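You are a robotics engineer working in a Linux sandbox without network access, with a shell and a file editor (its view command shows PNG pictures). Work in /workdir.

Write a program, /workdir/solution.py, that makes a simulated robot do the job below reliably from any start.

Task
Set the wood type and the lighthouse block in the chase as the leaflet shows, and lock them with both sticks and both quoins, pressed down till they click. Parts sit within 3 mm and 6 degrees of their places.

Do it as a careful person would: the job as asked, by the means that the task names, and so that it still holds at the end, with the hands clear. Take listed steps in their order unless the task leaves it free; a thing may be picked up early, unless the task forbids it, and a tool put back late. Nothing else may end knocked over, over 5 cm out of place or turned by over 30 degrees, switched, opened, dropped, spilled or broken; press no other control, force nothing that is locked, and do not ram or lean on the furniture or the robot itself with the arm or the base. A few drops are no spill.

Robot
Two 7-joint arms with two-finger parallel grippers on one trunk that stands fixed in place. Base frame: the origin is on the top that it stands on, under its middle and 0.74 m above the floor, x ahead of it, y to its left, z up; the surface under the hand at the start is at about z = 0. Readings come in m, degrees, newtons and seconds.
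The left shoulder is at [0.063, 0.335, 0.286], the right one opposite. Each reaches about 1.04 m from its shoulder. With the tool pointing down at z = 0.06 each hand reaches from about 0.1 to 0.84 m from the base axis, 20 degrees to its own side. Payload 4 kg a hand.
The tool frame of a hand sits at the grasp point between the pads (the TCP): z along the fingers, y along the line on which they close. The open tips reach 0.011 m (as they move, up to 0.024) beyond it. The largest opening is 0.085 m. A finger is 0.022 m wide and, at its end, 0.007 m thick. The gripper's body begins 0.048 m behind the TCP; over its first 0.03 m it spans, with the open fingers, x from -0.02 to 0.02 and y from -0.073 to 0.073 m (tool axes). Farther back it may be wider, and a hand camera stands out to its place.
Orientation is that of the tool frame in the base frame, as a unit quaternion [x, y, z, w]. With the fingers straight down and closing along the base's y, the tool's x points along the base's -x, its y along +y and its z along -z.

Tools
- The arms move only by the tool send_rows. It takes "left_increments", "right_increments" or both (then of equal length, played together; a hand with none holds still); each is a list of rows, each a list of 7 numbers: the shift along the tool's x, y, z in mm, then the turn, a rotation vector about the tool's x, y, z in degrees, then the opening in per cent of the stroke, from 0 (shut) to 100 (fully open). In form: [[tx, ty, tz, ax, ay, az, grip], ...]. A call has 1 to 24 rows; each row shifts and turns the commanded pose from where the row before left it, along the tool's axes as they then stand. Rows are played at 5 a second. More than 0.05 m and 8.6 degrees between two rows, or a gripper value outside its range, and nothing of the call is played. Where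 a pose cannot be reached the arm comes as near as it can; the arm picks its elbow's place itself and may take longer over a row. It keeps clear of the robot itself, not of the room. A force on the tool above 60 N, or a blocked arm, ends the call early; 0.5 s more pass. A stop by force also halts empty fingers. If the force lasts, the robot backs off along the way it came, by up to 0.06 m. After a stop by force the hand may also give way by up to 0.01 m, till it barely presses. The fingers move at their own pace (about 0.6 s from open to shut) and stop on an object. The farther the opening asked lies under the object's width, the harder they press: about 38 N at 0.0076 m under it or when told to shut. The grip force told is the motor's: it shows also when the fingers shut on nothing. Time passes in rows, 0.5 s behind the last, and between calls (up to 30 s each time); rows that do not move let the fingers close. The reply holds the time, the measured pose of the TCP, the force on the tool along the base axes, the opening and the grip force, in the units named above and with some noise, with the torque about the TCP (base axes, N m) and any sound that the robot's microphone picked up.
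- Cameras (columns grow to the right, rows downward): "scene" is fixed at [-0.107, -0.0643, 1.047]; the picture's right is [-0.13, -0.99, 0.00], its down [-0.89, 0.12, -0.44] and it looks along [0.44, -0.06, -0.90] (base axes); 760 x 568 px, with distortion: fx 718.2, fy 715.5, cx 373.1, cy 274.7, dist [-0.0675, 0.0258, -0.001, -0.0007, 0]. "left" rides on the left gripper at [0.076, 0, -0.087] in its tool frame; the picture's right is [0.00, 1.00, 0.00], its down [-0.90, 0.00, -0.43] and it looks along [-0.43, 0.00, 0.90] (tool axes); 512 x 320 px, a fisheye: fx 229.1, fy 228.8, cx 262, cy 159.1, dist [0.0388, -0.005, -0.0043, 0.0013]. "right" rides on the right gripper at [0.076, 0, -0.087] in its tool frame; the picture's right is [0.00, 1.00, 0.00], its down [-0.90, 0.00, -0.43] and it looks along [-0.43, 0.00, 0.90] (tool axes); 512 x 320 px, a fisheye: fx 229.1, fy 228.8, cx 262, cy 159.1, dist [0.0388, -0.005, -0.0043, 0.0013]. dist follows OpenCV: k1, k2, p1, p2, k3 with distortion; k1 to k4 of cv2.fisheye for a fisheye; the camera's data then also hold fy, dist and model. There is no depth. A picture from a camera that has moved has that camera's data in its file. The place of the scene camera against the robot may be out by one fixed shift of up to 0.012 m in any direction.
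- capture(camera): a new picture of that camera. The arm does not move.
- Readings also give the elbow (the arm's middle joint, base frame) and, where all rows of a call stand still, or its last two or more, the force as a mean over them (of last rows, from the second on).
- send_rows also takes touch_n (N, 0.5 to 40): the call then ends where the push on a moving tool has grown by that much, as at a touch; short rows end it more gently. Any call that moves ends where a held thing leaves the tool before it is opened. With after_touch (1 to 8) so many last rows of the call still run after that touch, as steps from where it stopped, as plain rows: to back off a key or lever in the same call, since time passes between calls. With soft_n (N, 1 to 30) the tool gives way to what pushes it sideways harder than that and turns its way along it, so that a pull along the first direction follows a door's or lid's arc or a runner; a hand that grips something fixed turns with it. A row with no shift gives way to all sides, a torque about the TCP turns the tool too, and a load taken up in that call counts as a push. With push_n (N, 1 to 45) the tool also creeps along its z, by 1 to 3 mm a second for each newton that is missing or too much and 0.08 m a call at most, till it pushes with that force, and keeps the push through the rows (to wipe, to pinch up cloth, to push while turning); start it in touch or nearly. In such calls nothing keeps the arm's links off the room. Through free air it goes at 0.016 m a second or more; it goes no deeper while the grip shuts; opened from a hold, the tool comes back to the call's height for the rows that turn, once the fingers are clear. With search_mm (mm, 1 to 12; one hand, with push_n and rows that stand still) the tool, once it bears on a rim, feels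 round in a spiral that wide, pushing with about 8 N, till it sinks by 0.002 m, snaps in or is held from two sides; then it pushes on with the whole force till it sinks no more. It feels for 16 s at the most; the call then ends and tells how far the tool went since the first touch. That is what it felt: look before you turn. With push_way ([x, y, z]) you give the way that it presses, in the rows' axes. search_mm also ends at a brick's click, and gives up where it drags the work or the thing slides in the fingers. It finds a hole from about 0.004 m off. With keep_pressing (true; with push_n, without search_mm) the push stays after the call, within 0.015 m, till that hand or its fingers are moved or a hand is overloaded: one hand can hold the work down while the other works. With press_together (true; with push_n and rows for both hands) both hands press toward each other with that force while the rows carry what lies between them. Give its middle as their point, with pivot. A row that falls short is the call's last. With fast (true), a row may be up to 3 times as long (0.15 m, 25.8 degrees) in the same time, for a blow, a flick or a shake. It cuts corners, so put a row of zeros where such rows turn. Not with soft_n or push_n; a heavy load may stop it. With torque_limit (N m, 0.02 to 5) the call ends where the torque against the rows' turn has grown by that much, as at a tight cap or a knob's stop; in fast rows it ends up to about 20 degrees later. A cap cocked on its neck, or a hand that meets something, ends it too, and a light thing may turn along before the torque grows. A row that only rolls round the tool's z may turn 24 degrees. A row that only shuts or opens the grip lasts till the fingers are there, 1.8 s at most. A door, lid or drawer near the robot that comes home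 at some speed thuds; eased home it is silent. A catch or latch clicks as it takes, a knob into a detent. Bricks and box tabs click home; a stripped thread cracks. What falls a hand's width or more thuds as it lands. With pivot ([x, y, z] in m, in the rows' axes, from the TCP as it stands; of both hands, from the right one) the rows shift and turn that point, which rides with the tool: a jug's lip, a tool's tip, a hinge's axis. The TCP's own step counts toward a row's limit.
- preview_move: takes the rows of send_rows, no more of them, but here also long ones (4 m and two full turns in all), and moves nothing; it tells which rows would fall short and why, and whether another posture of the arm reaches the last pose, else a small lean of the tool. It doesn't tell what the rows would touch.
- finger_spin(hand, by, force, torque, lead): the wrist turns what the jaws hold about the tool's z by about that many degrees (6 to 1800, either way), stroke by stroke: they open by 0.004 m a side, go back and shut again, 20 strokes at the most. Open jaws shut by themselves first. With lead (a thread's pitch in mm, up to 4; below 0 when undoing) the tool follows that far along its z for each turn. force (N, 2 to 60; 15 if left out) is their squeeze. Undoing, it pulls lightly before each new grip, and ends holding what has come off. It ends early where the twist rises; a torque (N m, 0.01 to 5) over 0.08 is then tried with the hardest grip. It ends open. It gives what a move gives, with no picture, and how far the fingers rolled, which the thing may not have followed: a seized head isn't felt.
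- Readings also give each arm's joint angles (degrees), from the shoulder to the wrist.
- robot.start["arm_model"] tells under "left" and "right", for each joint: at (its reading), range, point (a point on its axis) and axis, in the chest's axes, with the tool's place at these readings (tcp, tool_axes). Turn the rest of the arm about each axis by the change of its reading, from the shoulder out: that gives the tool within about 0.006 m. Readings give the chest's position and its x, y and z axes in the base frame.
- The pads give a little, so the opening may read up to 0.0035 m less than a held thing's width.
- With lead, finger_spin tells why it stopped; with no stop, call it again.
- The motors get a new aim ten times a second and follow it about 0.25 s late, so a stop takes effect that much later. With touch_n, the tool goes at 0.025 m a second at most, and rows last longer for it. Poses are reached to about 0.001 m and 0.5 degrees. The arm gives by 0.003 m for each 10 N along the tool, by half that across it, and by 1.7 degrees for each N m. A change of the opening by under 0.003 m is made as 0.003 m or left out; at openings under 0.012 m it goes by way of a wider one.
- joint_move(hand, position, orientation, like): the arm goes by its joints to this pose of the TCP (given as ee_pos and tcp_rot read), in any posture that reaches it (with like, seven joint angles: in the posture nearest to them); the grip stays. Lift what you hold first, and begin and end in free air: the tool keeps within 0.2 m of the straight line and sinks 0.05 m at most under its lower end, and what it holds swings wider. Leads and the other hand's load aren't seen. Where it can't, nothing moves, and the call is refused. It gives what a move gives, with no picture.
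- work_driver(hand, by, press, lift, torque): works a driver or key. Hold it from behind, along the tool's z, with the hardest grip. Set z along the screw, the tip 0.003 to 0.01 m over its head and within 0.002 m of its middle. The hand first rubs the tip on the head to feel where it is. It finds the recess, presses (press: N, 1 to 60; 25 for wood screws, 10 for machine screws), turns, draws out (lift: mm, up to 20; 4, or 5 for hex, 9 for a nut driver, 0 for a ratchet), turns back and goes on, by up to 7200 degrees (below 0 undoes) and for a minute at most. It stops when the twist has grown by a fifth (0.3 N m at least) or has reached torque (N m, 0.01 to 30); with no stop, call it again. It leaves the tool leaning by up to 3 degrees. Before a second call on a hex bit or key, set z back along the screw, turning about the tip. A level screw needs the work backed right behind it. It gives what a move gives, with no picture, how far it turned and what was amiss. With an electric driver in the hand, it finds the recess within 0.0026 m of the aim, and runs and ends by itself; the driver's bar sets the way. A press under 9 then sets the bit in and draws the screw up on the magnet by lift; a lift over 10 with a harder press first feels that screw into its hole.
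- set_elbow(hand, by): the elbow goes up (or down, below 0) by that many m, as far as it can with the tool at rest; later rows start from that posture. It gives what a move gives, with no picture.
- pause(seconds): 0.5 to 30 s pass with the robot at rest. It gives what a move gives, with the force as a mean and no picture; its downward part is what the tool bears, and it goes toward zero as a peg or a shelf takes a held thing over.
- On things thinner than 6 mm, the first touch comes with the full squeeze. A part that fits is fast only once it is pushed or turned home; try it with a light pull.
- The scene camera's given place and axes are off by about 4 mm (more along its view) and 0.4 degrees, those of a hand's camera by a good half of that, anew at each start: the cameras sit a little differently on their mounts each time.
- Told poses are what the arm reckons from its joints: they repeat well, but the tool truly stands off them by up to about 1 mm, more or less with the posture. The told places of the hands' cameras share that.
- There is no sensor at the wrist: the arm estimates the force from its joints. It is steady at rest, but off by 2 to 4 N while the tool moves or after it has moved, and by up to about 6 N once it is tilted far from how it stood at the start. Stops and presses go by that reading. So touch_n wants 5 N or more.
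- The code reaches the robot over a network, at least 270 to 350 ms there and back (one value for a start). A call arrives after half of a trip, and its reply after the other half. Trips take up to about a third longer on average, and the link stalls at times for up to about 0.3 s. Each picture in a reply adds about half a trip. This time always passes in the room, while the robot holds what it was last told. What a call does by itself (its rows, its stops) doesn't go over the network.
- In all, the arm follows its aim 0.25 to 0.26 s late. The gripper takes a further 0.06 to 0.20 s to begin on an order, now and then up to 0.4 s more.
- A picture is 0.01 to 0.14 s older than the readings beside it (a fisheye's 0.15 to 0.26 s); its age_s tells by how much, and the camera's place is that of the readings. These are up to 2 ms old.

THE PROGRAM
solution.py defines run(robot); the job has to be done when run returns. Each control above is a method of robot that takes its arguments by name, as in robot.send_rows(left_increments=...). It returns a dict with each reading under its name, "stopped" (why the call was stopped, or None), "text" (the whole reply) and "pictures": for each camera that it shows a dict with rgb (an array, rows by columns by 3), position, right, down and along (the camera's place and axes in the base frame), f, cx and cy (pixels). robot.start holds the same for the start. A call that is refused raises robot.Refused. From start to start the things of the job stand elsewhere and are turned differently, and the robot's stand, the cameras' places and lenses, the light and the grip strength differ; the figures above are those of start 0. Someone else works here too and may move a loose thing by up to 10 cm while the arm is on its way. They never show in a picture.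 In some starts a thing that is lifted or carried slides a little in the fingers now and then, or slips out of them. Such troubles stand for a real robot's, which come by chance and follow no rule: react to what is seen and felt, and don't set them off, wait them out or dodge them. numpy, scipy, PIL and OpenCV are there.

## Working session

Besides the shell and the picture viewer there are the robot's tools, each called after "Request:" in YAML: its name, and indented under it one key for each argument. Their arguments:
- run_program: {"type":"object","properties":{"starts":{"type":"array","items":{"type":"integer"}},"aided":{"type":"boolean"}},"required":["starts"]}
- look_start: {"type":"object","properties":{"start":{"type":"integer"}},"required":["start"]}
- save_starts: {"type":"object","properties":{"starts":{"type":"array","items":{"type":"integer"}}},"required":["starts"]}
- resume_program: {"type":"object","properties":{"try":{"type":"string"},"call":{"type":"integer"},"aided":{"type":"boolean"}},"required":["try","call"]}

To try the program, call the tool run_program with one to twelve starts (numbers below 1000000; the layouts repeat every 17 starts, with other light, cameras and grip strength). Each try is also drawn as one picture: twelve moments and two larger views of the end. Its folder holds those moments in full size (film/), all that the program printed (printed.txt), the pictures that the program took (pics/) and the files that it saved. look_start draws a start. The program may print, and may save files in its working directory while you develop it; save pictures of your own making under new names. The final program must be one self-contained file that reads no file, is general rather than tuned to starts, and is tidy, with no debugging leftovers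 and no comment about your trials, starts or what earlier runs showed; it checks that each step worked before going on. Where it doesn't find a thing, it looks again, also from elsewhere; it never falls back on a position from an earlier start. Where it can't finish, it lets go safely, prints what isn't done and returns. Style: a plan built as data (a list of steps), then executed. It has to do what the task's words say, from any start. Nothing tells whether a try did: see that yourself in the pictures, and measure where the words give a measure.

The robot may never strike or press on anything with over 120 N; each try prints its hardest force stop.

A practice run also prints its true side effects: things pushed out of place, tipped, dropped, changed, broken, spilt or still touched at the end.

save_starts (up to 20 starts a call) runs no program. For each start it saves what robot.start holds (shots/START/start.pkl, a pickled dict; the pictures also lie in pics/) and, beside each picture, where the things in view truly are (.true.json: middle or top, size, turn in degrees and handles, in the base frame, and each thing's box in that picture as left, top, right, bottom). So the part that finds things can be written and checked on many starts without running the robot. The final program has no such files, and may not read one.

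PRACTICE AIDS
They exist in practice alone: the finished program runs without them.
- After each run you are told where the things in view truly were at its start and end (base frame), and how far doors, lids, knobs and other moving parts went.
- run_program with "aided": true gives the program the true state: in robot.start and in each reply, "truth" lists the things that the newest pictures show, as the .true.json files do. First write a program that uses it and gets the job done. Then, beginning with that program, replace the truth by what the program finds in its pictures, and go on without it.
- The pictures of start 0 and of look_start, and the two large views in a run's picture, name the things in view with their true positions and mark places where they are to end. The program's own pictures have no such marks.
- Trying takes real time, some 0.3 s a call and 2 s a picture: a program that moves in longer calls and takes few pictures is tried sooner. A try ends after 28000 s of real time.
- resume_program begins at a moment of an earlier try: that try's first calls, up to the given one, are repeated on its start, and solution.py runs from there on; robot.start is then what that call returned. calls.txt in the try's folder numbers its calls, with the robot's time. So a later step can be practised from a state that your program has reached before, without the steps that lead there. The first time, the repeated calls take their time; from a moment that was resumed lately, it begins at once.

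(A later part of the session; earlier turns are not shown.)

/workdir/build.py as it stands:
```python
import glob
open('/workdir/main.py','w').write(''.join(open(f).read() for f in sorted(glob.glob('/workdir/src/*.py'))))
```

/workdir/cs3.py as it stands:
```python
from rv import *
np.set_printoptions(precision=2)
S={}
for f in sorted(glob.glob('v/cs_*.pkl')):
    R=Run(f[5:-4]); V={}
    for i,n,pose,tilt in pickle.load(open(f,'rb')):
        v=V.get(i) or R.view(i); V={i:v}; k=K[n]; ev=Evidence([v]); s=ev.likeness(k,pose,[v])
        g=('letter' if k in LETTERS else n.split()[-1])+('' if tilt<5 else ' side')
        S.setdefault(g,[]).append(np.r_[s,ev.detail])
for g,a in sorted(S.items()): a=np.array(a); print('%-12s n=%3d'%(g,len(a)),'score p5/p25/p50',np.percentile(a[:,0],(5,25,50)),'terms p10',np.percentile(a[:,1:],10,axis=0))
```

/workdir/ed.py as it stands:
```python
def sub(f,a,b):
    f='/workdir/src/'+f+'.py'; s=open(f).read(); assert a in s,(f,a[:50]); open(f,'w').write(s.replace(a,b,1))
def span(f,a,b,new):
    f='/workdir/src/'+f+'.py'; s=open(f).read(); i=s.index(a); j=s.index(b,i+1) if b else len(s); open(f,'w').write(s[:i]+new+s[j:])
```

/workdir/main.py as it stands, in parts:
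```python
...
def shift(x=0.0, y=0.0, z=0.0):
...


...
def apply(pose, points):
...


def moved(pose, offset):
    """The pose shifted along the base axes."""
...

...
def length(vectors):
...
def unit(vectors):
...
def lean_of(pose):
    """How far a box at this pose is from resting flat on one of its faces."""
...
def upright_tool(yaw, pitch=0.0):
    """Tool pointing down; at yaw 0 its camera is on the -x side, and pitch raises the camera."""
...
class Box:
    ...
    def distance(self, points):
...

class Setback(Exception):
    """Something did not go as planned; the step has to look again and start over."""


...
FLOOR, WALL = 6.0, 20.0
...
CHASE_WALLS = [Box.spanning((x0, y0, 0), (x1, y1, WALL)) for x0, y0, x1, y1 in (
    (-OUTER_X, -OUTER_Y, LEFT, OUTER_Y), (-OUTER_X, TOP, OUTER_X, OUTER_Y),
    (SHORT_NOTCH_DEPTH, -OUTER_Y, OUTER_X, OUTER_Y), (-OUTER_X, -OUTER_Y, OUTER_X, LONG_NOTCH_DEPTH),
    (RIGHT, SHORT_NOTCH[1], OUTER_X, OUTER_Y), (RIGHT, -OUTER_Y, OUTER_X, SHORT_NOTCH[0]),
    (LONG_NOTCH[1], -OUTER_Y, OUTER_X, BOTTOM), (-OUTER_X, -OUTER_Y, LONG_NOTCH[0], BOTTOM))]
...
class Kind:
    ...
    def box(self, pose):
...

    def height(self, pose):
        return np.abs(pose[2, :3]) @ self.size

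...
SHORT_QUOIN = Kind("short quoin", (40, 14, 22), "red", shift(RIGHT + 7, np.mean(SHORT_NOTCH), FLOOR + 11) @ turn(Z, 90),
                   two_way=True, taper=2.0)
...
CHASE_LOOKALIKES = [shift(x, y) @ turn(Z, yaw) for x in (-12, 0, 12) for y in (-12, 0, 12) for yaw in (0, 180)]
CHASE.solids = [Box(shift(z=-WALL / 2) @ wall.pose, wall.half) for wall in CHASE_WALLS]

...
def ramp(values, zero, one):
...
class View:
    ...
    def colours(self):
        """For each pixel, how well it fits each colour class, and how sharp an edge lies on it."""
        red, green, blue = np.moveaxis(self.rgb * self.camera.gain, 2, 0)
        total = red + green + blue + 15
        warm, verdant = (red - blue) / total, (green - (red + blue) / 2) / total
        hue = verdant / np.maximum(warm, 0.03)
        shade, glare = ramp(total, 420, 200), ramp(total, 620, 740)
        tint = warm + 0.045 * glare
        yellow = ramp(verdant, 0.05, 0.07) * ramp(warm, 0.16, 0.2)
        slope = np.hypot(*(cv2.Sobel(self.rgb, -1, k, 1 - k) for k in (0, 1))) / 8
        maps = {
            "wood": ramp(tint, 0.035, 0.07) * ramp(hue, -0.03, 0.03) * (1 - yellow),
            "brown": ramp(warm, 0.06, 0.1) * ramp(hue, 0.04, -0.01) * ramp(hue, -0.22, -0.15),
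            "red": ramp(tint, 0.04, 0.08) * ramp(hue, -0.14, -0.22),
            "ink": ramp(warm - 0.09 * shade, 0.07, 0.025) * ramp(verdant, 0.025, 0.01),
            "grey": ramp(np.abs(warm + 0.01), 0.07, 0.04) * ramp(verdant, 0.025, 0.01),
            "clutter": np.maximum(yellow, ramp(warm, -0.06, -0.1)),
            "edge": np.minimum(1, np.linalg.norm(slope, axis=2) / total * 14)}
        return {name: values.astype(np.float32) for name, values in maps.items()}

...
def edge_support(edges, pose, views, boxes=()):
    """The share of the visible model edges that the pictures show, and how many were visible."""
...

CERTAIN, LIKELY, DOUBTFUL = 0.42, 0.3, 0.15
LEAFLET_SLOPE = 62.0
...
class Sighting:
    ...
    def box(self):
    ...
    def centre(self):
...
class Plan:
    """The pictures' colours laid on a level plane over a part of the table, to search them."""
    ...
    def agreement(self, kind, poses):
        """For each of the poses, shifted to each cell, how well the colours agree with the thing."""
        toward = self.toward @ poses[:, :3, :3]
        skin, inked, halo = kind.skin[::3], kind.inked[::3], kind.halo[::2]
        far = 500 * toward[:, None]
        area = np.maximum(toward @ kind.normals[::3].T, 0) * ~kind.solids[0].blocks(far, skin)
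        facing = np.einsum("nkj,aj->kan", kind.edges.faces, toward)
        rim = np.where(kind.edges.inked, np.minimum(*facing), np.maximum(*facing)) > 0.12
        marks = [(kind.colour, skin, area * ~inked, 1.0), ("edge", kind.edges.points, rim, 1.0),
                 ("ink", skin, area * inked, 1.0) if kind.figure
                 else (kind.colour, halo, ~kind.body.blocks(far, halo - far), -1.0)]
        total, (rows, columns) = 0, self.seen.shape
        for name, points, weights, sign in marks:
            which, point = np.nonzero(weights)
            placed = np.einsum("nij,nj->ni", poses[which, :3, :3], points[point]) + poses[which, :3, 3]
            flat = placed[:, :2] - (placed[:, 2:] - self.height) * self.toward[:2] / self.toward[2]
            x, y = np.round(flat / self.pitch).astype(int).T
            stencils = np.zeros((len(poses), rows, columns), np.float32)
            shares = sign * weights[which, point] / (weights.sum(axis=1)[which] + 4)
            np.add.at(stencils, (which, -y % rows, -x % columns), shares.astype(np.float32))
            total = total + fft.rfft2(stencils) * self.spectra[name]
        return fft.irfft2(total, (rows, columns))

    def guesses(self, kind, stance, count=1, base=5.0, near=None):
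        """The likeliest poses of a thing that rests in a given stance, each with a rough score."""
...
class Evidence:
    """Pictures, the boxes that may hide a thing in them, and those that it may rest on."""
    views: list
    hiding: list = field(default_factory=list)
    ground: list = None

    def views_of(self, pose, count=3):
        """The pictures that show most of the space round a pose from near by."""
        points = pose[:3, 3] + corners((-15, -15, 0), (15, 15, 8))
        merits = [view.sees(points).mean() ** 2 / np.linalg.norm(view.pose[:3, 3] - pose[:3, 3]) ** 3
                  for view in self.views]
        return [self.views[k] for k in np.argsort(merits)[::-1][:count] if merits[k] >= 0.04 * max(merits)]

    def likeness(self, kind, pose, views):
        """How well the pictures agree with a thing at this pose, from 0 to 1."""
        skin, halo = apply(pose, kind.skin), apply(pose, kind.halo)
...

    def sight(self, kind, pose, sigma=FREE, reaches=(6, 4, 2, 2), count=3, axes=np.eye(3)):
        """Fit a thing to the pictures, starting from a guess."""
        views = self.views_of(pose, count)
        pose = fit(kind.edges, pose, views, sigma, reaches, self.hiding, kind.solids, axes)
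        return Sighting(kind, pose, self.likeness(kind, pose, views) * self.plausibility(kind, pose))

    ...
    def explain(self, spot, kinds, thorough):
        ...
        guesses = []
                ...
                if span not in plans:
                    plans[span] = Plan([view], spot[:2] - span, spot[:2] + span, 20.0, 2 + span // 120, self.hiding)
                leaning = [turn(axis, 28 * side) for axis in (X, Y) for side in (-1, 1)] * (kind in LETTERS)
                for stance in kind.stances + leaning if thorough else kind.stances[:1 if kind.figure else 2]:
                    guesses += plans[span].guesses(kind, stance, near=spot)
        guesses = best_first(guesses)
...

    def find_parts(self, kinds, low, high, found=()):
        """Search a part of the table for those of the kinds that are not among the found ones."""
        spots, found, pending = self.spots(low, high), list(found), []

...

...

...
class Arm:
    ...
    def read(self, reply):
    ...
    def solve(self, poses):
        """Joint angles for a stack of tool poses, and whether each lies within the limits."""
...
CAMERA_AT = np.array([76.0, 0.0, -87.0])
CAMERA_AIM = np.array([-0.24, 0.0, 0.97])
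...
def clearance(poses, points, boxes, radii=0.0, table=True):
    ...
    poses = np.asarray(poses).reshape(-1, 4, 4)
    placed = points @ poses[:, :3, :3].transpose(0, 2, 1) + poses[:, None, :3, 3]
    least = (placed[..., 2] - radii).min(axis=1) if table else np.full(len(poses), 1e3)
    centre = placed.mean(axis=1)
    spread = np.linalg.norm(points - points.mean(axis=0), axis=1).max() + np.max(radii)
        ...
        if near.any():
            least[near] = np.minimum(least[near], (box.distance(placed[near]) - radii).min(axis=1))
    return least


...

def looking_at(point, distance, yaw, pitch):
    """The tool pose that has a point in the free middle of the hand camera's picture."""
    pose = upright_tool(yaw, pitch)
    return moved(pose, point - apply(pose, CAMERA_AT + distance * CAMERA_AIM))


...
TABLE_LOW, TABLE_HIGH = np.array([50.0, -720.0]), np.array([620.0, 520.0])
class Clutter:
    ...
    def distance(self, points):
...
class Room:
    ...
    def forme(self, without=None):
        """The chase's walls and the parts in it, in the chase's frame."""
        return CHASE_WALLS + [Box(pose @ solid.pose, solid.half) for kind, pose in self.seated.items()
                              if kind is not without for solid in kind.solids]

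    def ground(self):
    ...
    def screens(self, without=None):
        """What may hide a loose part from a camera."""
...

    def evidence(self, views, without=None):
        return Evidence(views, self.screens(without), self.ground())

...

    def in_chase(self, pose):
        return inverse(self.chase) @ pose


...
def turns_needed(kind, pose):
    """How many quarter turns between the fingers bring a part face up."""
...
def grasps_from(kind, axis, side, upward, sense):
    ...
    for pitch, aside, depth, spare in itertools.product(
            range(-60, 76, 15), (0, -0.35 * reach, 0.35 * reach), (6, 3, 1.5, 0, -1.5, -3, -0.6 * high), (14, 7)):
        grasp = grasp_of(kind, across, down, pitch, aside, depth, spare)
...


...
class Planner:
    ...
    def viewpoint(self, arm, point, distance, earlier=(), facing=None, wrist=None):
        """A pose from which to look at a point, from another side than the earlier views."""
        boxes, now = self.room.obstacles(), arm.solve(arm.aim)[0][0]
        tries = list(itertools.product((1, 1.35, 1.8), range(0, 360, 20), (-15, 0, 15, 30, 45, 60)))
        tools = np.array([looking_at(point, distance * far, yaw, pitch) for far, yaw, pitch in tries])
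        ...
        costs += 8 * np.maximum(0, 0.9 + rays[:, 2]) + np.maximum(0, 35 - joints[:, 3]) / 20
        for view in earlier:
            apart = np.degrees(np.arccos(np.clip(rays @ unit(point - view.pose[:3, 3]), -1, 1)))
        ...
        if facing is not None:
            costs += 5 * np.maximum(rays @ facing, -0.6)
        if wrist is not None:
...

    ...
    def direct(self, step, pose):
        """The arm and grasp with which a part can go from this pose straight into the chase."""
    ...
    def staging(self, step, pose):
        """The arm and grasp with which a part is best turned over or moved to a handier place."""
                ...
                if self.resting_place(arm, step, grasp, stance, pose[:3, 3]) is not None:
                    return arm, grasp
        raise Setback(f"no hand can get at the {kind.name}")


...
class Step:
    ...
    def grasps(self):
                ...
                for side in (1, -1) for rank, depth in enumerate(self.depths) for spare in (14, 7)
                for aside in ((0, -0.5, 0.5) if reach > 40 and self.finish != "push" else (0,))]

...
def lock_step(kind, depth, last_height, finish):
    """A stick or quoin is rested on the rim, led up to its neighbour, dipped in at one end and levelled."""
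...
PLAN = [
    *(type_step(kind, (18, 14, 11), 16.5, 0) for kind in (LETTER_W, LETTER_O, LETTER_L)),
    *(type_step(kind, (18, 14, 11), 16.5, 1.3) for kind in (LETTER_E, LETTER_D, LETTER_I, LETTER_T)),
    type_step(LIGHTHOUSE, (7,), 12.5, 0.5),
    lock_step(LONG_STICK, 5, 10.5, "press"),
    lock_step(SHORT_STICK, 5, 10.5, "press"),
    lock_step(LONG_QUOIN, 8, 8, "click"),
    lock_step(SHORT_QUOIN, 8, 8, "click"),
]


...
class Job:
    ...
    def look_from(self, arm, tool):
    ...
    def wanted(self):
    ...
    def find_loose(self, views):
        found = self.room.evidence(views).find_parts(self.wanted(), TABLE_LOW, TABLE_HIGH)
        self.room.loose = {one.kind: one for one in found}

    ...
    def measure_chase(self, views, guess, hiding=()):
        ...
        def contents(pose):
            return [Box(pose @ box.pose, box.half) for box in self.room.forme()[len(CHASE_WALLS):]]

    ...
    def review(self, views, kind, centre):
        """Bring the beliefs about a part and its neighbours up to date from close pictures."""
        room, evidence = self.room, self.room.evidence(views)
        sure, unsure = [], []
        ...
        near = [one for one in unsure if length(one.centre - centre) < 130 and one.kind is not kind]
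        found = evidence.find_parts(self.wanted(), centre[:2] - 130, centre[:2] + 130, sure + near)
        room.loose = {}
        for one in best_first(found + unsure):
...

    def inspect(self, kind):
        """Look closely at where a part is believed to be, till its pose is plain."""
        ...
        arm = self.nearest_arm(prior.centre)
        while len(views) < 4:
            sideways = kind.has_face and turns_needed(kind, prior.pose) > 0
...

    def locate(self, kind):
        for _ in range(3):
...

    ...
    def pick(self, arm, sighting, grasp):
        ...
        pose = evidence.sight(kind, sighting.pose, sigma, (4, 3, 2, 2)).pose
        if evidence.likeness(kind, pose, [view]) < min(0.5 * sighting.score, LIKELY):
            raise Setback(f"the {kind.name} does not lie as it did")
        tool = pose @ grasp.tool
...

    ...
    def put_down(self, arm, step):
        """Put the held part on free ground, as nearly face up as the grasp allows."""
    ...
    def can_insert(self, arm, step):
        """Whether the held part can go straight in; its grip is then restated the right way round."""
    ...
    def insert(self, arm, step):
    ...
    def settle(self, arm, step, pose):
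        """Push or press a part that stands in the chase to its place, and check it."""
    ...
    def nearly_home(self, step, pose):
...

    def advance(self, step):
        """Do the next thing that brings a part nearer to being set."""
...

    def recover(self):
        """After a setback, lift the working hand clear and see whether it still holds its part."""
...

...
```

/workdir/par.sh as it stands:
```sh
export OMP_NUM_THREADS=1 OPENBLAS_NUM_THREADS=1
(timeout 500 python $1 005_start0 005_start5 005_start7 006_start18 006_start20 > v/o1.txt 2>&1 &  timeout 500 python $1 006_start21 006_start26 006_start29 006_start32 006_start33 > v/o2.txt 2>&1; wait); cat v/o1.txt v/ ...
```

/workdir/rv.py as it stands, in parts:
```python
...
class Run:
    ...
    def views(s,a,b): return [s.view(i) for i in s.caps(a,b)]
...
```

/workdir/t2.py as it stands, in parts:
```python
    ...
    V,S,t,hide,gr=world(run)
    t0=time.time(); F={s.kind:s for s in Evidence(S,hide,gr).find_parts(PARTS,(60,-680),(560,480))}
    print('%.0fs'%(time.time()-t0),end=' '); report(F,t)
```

```bash
cd /workdir && cat > e1.py <<'E'
from ed import *
sub('c_view','''"ink": ramp(warm - 0.09 * shade, 0.07, 0.025) * ramp(verdant, 0.025, 0.01),''','''"ink": ramp(warm - 0.09 * shade, 0.07, 0.025) * ramp(verdant - 0.02 * shade, 0.028, 0.013),''')
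sub('c_w_find','''    ground: list = None

    def views_of(self, pose, count=3):''','''    ground: list = None
    depth: int = 3

    def views_of(self, pose, count=None):''')
sub('c_w_find','''np.argsort(merits)[::-1][:count] if merits[k] >= 0.04 * max(merits)]''','''np.argsort(merits)[::-1][:count or self.depth]
                if merits[k] >= 0.04 * max(merits)]''')
sub('c_w_find','''reaches=(6, 4, 2, 2), count=3, axes''','''reaches=(6, 4, 2, 2), count=None, axes''')
sub('e_room','''def looking_at(point, distance, yaw, pitch):
    """The tool pose that has a point in the free middle of the hand camera's picture."""
    pose = upright_tool(yaw, pitch)
    return moved(pose, point - apply(pose, CAMERA_AT + distance * CAMERA_AIM))''','''def looking_at(point, distance, yaw, pitch, aside=0.0):
    """The tool pose that has a point in the free middle of the hand camera's picture, or to one side of it."""
    pose = upright_tool(yaw, pitch)
    return moved(pose, point - apply(pose, CAMERA_AT + distance * unit(CAMERA_AIM + aside * Y)))''')
sub('e_room','''    def evidence(self, views, without=None):
        return Evidence(views, self.screens(without), self.ground())''','''    def evidence(self, views, without=None, depth=3):
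        return Evidence(views, self.screens(without), self.ground(), depth)''')
span('f_plan','''        tries = list(itertools.product((1, 1.35, 1.8)''','''        for view in earlier:''','''        asides, steepness = ((0,), 0.9) if facing is None else ((0, -0.7, 0.7), 0.72)
        tries = np.array(list(itertools.product((1, 1.35, 1.8), range(0, 360, 20), range(-15, 61, 15), asides)))
        tools = np.array([looking_at(point, distance * far, *turns) for far, *turns in tries])
        joints, within = arm.solve(tools)
        rays = unit(point - tools[:, :3, :3] @ CAMERA_AT - tools[:, :3, 3])
        costs = np.abs(joints - now).max(axis=1) / 150 + 3 * tries[:, 0] + 0.4 * np.abs(tries[:, 3])
        costs += 8 * np.maximum(0, steepness + rays[:, 2]) + np.maximum(0, 35 - joints[:, 3]) / 20
''')
sub('f_plan','np.maximum(rays @ facing, -0.6)','np.maximum(rays @ facing, -0.68)')
sub('f_plan','''range(-60, 76, 15), (0, -0.35 * reach, 0.35 * reach), (6, 3, 1.5, 0, -1.5, -3, -0.6 * high), (14, 7)):''','''range(-60, 76, 15), reach * np.array([0, -0.35, 0.35, -0.7, 0.7]),
            (6, 3, 1.5, 0, -1.5, -3, -0.6 * high), (14, 7)):''')
sub('g_steps','''((0, -0.5, 0.5) if reach > 40 and self.finish != "push" else (0,))''','''((0, -0.3, 0.3, -0.6, 0.6) if reach > 40 else (0,))''')
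sub('f_plan','''                    return arm, grasp
        raise Setback(f"no hand can get at the {kind.name}")''','''                    return arm, grasp
        return None''')
sub('g_steps','''    lock_step(SHORT_QUOIN, 8, 8, "click"),
]''','''    lock_step(SHORT_QUOIN, 8, 8, "click"),
]
STEP_OF = {step.kind: step for step in PLAN}''')
sub('h_job','room, evidence = self.room, self.room.evidence(views)','room, evidence = self.room, self.room.evidence(views, depth=5)')
span('h_job','''        while len(views) < 4:''','''    def locate(''','''        for side in (1, 0, -1, 1, -1):
            sideways = kind.has_face and turns_needed(kind, prior.pose) > 0
            flank = prior.pose[:3, 2 if abs(prior.pose[2, 2]) < 0.7 else 0]
            facing = side * flank if side and (sideways or len(views) > 1) else None
            tool = self.planner.viewpoint(arm, prior.centre, 150 + 0.9 * kind.half.max(), views, facing)
            views.append(self.look_from(arm, tool))
            self.review(views, kind, prior.centre)
            one = self.room.loose.get(kind)
            if one is None:
                if len(views) > 2:
                    return None
                continue
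            as_thought = length(one.centre - prior.centre) < 4 and lean_of(one.pose) < 1 and not sideways
            if one.score > CERTAIN and (as_thought or len(views) > 1):
                break
            prior = one
        self.views = views
        if one is None or one.score < FAINT:
            self.room.loose.pop(kind, None)
        return self.room.loose.get(kind)

''')
sub('c_w_find','CERTAIN, LIKELY, DOUBTFUL = 0.42, 0.3, 0.15','CERTAIN, LIKELY, FAINT, DOUBTFUL = 0.42, 0.3, 0.2, 0.15')
sub('h_job','''        if evidence.likeness(kind, pose, [view]) < min(0.5 * sighting.score, LIKELY):
            raise''','''        support, _ = edge_support(kind.edges, pose, [view], [*evidence.hiding, *kind.solids_at(pose)])
        if evidence.likeness(kind, pose, [view]) < min(0.5 * sighting.score, LIKELY) and support < 0.55:
            raise''')
sub('b_parts','''    def height(self, pose):''','''    def solids_at(self, pose):
        return placed(pose, self.solids)

    def height(self, pose):''')
sub('a_geom','''class Setback(''','''def placed(pose, boxes):
    return [Box(pose @ box.pose, box.half) for box in boxes]


class Setback(''')
import re
for f in ('b_parts','c_view','c_w_find','e_room','h_job'):
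    p='/workdir/src/%s.py'%f; s=open(p).read()
    s=re.sub(r'\[Box\(([\w.]+) @ (\w+)\.pose, \2\.half\) for \2 in ([^\]\n]*?)\]',lambda m:'placed(%s, %s)'%(m[1],m[3]) if '[' not in m[3] else m[0],s)
    s=re.sub(r'\*\(Box\(([\w.]+) @ (\w+)\.pose, \2\.half\) for \2 in (solids|self\.forme\(without\))\)',r'*placed(\1, \3)',s)
    s=s.replace('placed(pose, kind.solids)','kind.solids_at(pose)')
    open(p,'w').write(s)
sub('h_job','''            return [Box(pose @ box.pose, box.half) for box in self.room.forme()[len(CHASE_WALLS):]]''','''            return placed(pose, self.room.forme()[len(CHASE_WALLS):])''')
sub('b_parts','[Box(shift(z=-WALL / 2) @ wall.pose, wall.half) for wall in CHASE_WALLS]','placed(shift(z=-WALL / 2), CHASE_WALLS)')
sub('e_room','''CHASE_WALLS + [Box(pose @ solid.pose, solid.half) for kind, pose in self.seated.items()
                              if kind is not without for solid in kind.solids]''','''CHASE_WALLS + [solid for kind in self.seated if kind is not without
                              for solid in kind.solids_at(kind.place)]''')
s=open('/workdir/src/e_room.py').read(); s=s.replace('    placed = points @','    carried = points @').replace('(placed[..., 2]','(carried[..., 2]').replace('placed.mean','carried.mean').replace('distance(placed[near])','distance(carried[near])'); open('/workdir/src/e_room.py','w').write(s)
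s=open('/workdir/src/c_w_find.py').read(); s=s.replace('placed = np.einsum','laid = np.einsum').replace('flat = placed[:, :2] - (placed[:, 2:]','flat = laid[:, :2] - (laid[:, 2:]'); open('/workdir/src/c_w_find.py','w').write(s)
span('h_job','''    def advance(self, step):''','''    def recover(''','''    def take(self, step, sighting):
        """Pick a part up; where it is hemmed in, pick up a neighbour instead. Returns the arm."""
        hold = self.planner.direct(step, sighting.pose) or self.planner.staging(step, sighting.pose)
        for kind in [] if hold else self.room.neighbours(sighting):
            sighting = kind in self.room.loose and self.inspect(kind)
            hold = sighting and self.planner.staging(STEP_OF[kind], sighting.pose)
            if hold:
                break
        if not hold:
            raise Setback(f"no hand can get at the {step.kind.name}")
        self.pick(hold[0], sighting, hold[1])
        return hold[0]

    def advance(self, step):
        """Do the next thing that brings a part nearer to being set."""
        arm = next((arm for arm in self.arms if arm.held), None)
        if arm is None:
            sighting = self.locate(step.kind)
            if self.nearly_home(step, sighting.pose):
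                return self.settle(self.active, step, sighting.pose)
            arm = self.take(step, sighting)
        if arm.held[0] is step.kind and self.can_insert(arm, step):
            self.insert(arm, step)
            self.settle(arm, step, self.room.loose[step.kind].pose)
        else:
            self.put_down(arm, STEP_OF[arm.held[0]])

''')
sub('e_room','''    def in_chase(self, pose):''','''    def neighbours(self, sighting):
        """The loose parts that lie within a hand's reach of one, the nearest first."""
        outline = apply(sighting.pose, sighting.kind.edges.points)
        gaps = {kind: one.box.distance(outline).min() for kind, one in self.loose.items() if kind is not sighting.kind}
        return [kind for kind in sorted(gaps, key=gaps.get) if gaps[kind] < 45]

    def in_chase(self, pose):''')
E
python e1.py && python build.py && grep -n "placed(\|solids_at" main.py | cut -c1-150 && python t7.py | grep start && python cs3.py
```

```text
136:def placed(pose, boxes):
300:    def solids_at(self, pose):
301:        return placed(pose, self.solids)
351:CHASE.solids = placed(shift(z=-WALL / 2), CHASE_WALLS)
554:        hiding = [*boxes, *placed(pose, solids)]
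579:        hiding = placed(pose, solids)
710:        solids = kind.solids_at(pose)
1106:                              for solid in kind.solids_at(kind.place)]
1114:        return [*self.easel, *ROBOT_BODY, *placed(self.chase, self.forme(without))]
1607:            return placed(pose, self.room.forme()[len(CHASE_WALLS):])
1611:        walls = placed(pose, CHASE_WALLS)
1697:        support, _ = edge_support(kind.edges, pose, [view], [*evidence.hiding, *kind.solids_at(pose)])
1774:        forme = placed(self.room.chase, self.room.forme()) + self.room.ground()
1833:        forme = placed(self.room.chase, self.room.forme())
014_start4 0.52 [328.18 200.02  22.  ]
014_start4 0.42 [212.87 364.56  13.  ]
014_start5 0.42 [124.46 239.47   7.  ]
014_start7 0.54 [114.26  39.34  13.  ]
block        n= 47 score p5/p25/p50 [0.47 0.63 0.7 ] terms p10 [0.94 0.93 1.   0.74]
letter       n=273 score p5/p25/p50 [0.49 0.59 0.66] terms p10 [0.91 0.83 1.   0.74]
letter side  n= 90 score p5/p25/p50 [0.12 0.27 0.39] terms p10 [0.94 0.24 1.   0.57]
quoin        n= 29 score p5/p25/p50 [0.   0.01 0.48] terms p10 [0.38 1.   0.6  0.07]
quoin side   n=127 score p5/p25/p50 [0.5  0.67 0.71] terms p10 [0.97 1.   1.   0.69]
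stick        n= 49 score p5/p25/p50 [0.47 0.61 0.67] terms p10 [0.93 1.   1.   0.66]
stick side   n= 16 score p5/p25/p50 [0.28 0.4  0.48] terms p10 [0.88 1.   1.   0.45]
```

```bash
cd /workdir && bash par.sh t2.py
```

```text
start0 leaf 0.18 [ 38. -92.] 12s W 0.64; O 0.60; L 0.51; E 0.23 t180/90; D 0.64; I 0.43; T 0.62; lb 0.54; ls 0.59; ss 0.52; lq 0.57; sq 0.58; 
start5 leaf 0.22 [ -2. -96.] 13s W 0.47; O 0.63; L 0.63; E 0.52; D 0.59; I 0.31; T 0.54; lb 0.47; ls 0.42 d4; ss 0.40 d4; lq 0.50; sq 0.55 d4; 
start7 leaf 0.23 [ -1. -93.] 11s W 0.59; O 0.61; L 0.54; E 0.59; D 0.51; I 0.52; T 0.24; lb 0.59; ls 0.60; ss 0.51; lq 0.70; sq 0.59; 
start18 leaf 0.22 [ -2. -93.] 8s W 0.43; O 0.60; L 0.43; E 0.48; D 0.55; I 0.44; T 0.51; lb 0.53; ls 0.56; ss 0.56; lq 0.64; sq 0.65; 
start20 leaf 0.19 [  2. -94.] 9s W 0.50; O 0.49; L 0.48; E 0.52; D 0.31; I 0.47; T 0.54; lb 0.55; ls 0.64; ss 0.44; lq 0.65; sq 0.58; 
start21 leaf 0.26 [  0. -93.] 18s W 0.36; O 0.61; L 0.50; E 0.50; D 0.58; I 0.43; T 0.37; lb 0.65; ls 0.70; ss 0.60; lq 0.69; sq 0.69; 
start26 leaf 0.22 [  1. -93.] 10s W 0.60; O 0.59; L 0.51; E 0.37; D 0.44; I 0.47; T 0.55; lb 0.50; ls 0.56; ss 0.40; lq 0.65; sq 0.61; 
start29 leaf 0.31 [-46. -94.] 9s W 0.62; O 0.66; L 0.57; E 0.46; D 0.56; I 0.42; T 0.32; lb 0.54; ls 0.57; ss 0.44; lq 0.61; sq 0.60; 
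start32 leaf 0.28 [ -3. -93.] 19s W 0.48; O 0.44; L 0.46; E 0.35; D 0.31; I 0.40; T 0.51; lb 0.53; ls 0.59; ss 0.49; lq 0.67; sq 0.48; 
start33 leaf 0.22 [ -0. -94.] 7s W 0.61; O 0.64; L 0.56; E 0.42; D 0.57; I 0.55; T 0.49; lb 0.54; ls 0.53; ss 0.49; lq 0.47; sq 0.61; 
```

```bash
cd /workdir && cat > e1.py <<'E'
from ed import *
sub('c_w_find','''plans[span] = Plan([view], spot[:2] - span, spot[:2] + span, 20.0, 2 + span // 120, self.hiding)''','''plans[span] = Plan([view], spot[:2] - span, spot[:2] + span, spot[2] + 3,
                                       2 + span // 120, self.hiding)''')
sub('c_w_find','guesses += plans[span].guesses(kind, stance, near=spot)','guesses += plans[span].guesses(kind, stance, base=spot[2] - 12, near=spot)')
sub('c_w_find','''    def find_parts(self, kinds, low, high, found=()):
        """Search a part of the table for those of the kinds that are not among the found ones."""''','''    def find_parts(self, kinds, low, high, found=(), spots=None):
        """Search a part of the table, or given spots, for those of the kinds that are not among the found ones."""''')
sub('c_w_find','''    def find_parts(self, kinds, low, high, found=(), spots=None):
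        """Search a part of the table, or given spots, for those of the kinds that are not among the found ones."""
        spots, found, pending = self.spots(low, high), list(found), []''','''    def find_parts(self, kinds, spots, found=()):
        """Search the spots for those of the kinds that are not among the found ones."""
        found, pending = list(found), []''')
sub('e_room','''        return Evidence(views, self.screens(without), self.ground(), depth)''','''        return Evidence(views, self.screens(without), self.ground() + placed(self.chase, self.forme(without)), depth)

    def spots_on_forme(self, near, radius):
        """Where to look for a part that has fallen on the type or on the rim."""
        grid = itertools.product(np.linspace(-85, 85, 6), np.linspace(-54, 54, 4), [38])
        return [(spot, ("wood", "brown", "red")) for spot in sorted(
            apply(self.chase, list(grid)), key=lambda spot: length(spot - near)) if length(spot - near) < radius]''')
sub('h_job','''        found = self.room.evidence(views).find_parts(self.wanted(), TABLE_LOW, TABLE_HIGH)
''','''        evidence = self.room.evidence(views)
        found = evidence.find_parts(self.wanted(), evidence.spots(TABLE_LOW, TABLE_HIGH))
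        if self.room.seated:
            found = evidence.find_parts(self.wanted(), self.room.spots_on_forme(self.room.chase[:3, 3], 200), found)
''')
sub('h_job','''        found = evidence.find_parts(self.wanted(), centre[:2] - 130, centre[:2] + 130, sure + near)
''','''        found = evidence.find_parts(self.wanted(), evidence.spots(centre[:2] - 130, centre[:2] + 130), sure + near)
        if len(views) > 1:
            found = [one for one in found if one.kind is not kind or one.score > LIKELY] + [
                one for one in found if False]
''')
span('h_job','''        if len(views) > 1:
            found = [one''','''        room.loose = {}''','''        if len(views) > 1 and not any(one.kind is kind and one.score > LIKELY for one in found):
            others = [one for one in found if one.kind is not kind]
            found += evidence.find_parts([kind], room.spots_on_forme(centre, 90), others)
''')
E
python e1.py && python build.py && sed -i 's/F={s.kind:s for s in Evidence(S,hide,gr).find_parts(PARTS,(60,-680),(560,480))}/E=Evidence(S,hide,gr); F={s.kind:s for s in E.find_parts(PARTS,E.spots((60,-680),(560,480)))}/' t2.py && cat rec.py solution.py && python t2.py 005_start0
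```

```text
import pickle, time, numpy as np
class Rec:
    """records every call of the robot"""
    def __init__(s,robot): s._r=robot; s.start=robot.start; s.Refused=robot.Refused; s.log=[('start',{},dict(robot.start))]; s.tagger=lambda:None
    def __getattr__(s,n):
        f=getattr(s._r,n)
        def g(**k):
            t=time.time(); r=f(**k); d=dict(r); d['tag']=s.tagger(); d['real']=time.time()-t; s.log.append((n,k,d)); return r
        return g
    def save(s,n='log.pkl'): pickle.dump(s.log,open(n,'wb'))
class Replay:
    """plays a log back"""
    class Refused(Exception): pass
    def __init__(s,f,upto=10**9): s.L=pickle.load(open(f,'rb')); s.start=s.L[0][2]; s.i=0; s.upto=upto
    def __getattr__(s,n):
        def g(**k):
            s.i+=1
            if s.i>min(s.upto,len(s.L)-1): raise EOFError('end of log')
            assert s.L[s.i][0]==n,(s.i,n,s.L[s.i][0]); return s.L[s.i][2]
        return g
import sys; sys.path.insert(0,'/workdir')
import devrun
def run(robot):
    devrun.run(robot)
start0 leaf 0.18 [ 38. -92.] 10s W 0.64; O 0.60; L 0.51; E 0.23 t180/90; D 0.64; I 0.43; T 0.62; lb 0.54; ls 0.59; ss 0.52; lq 0.57; sq 0.58; 
```

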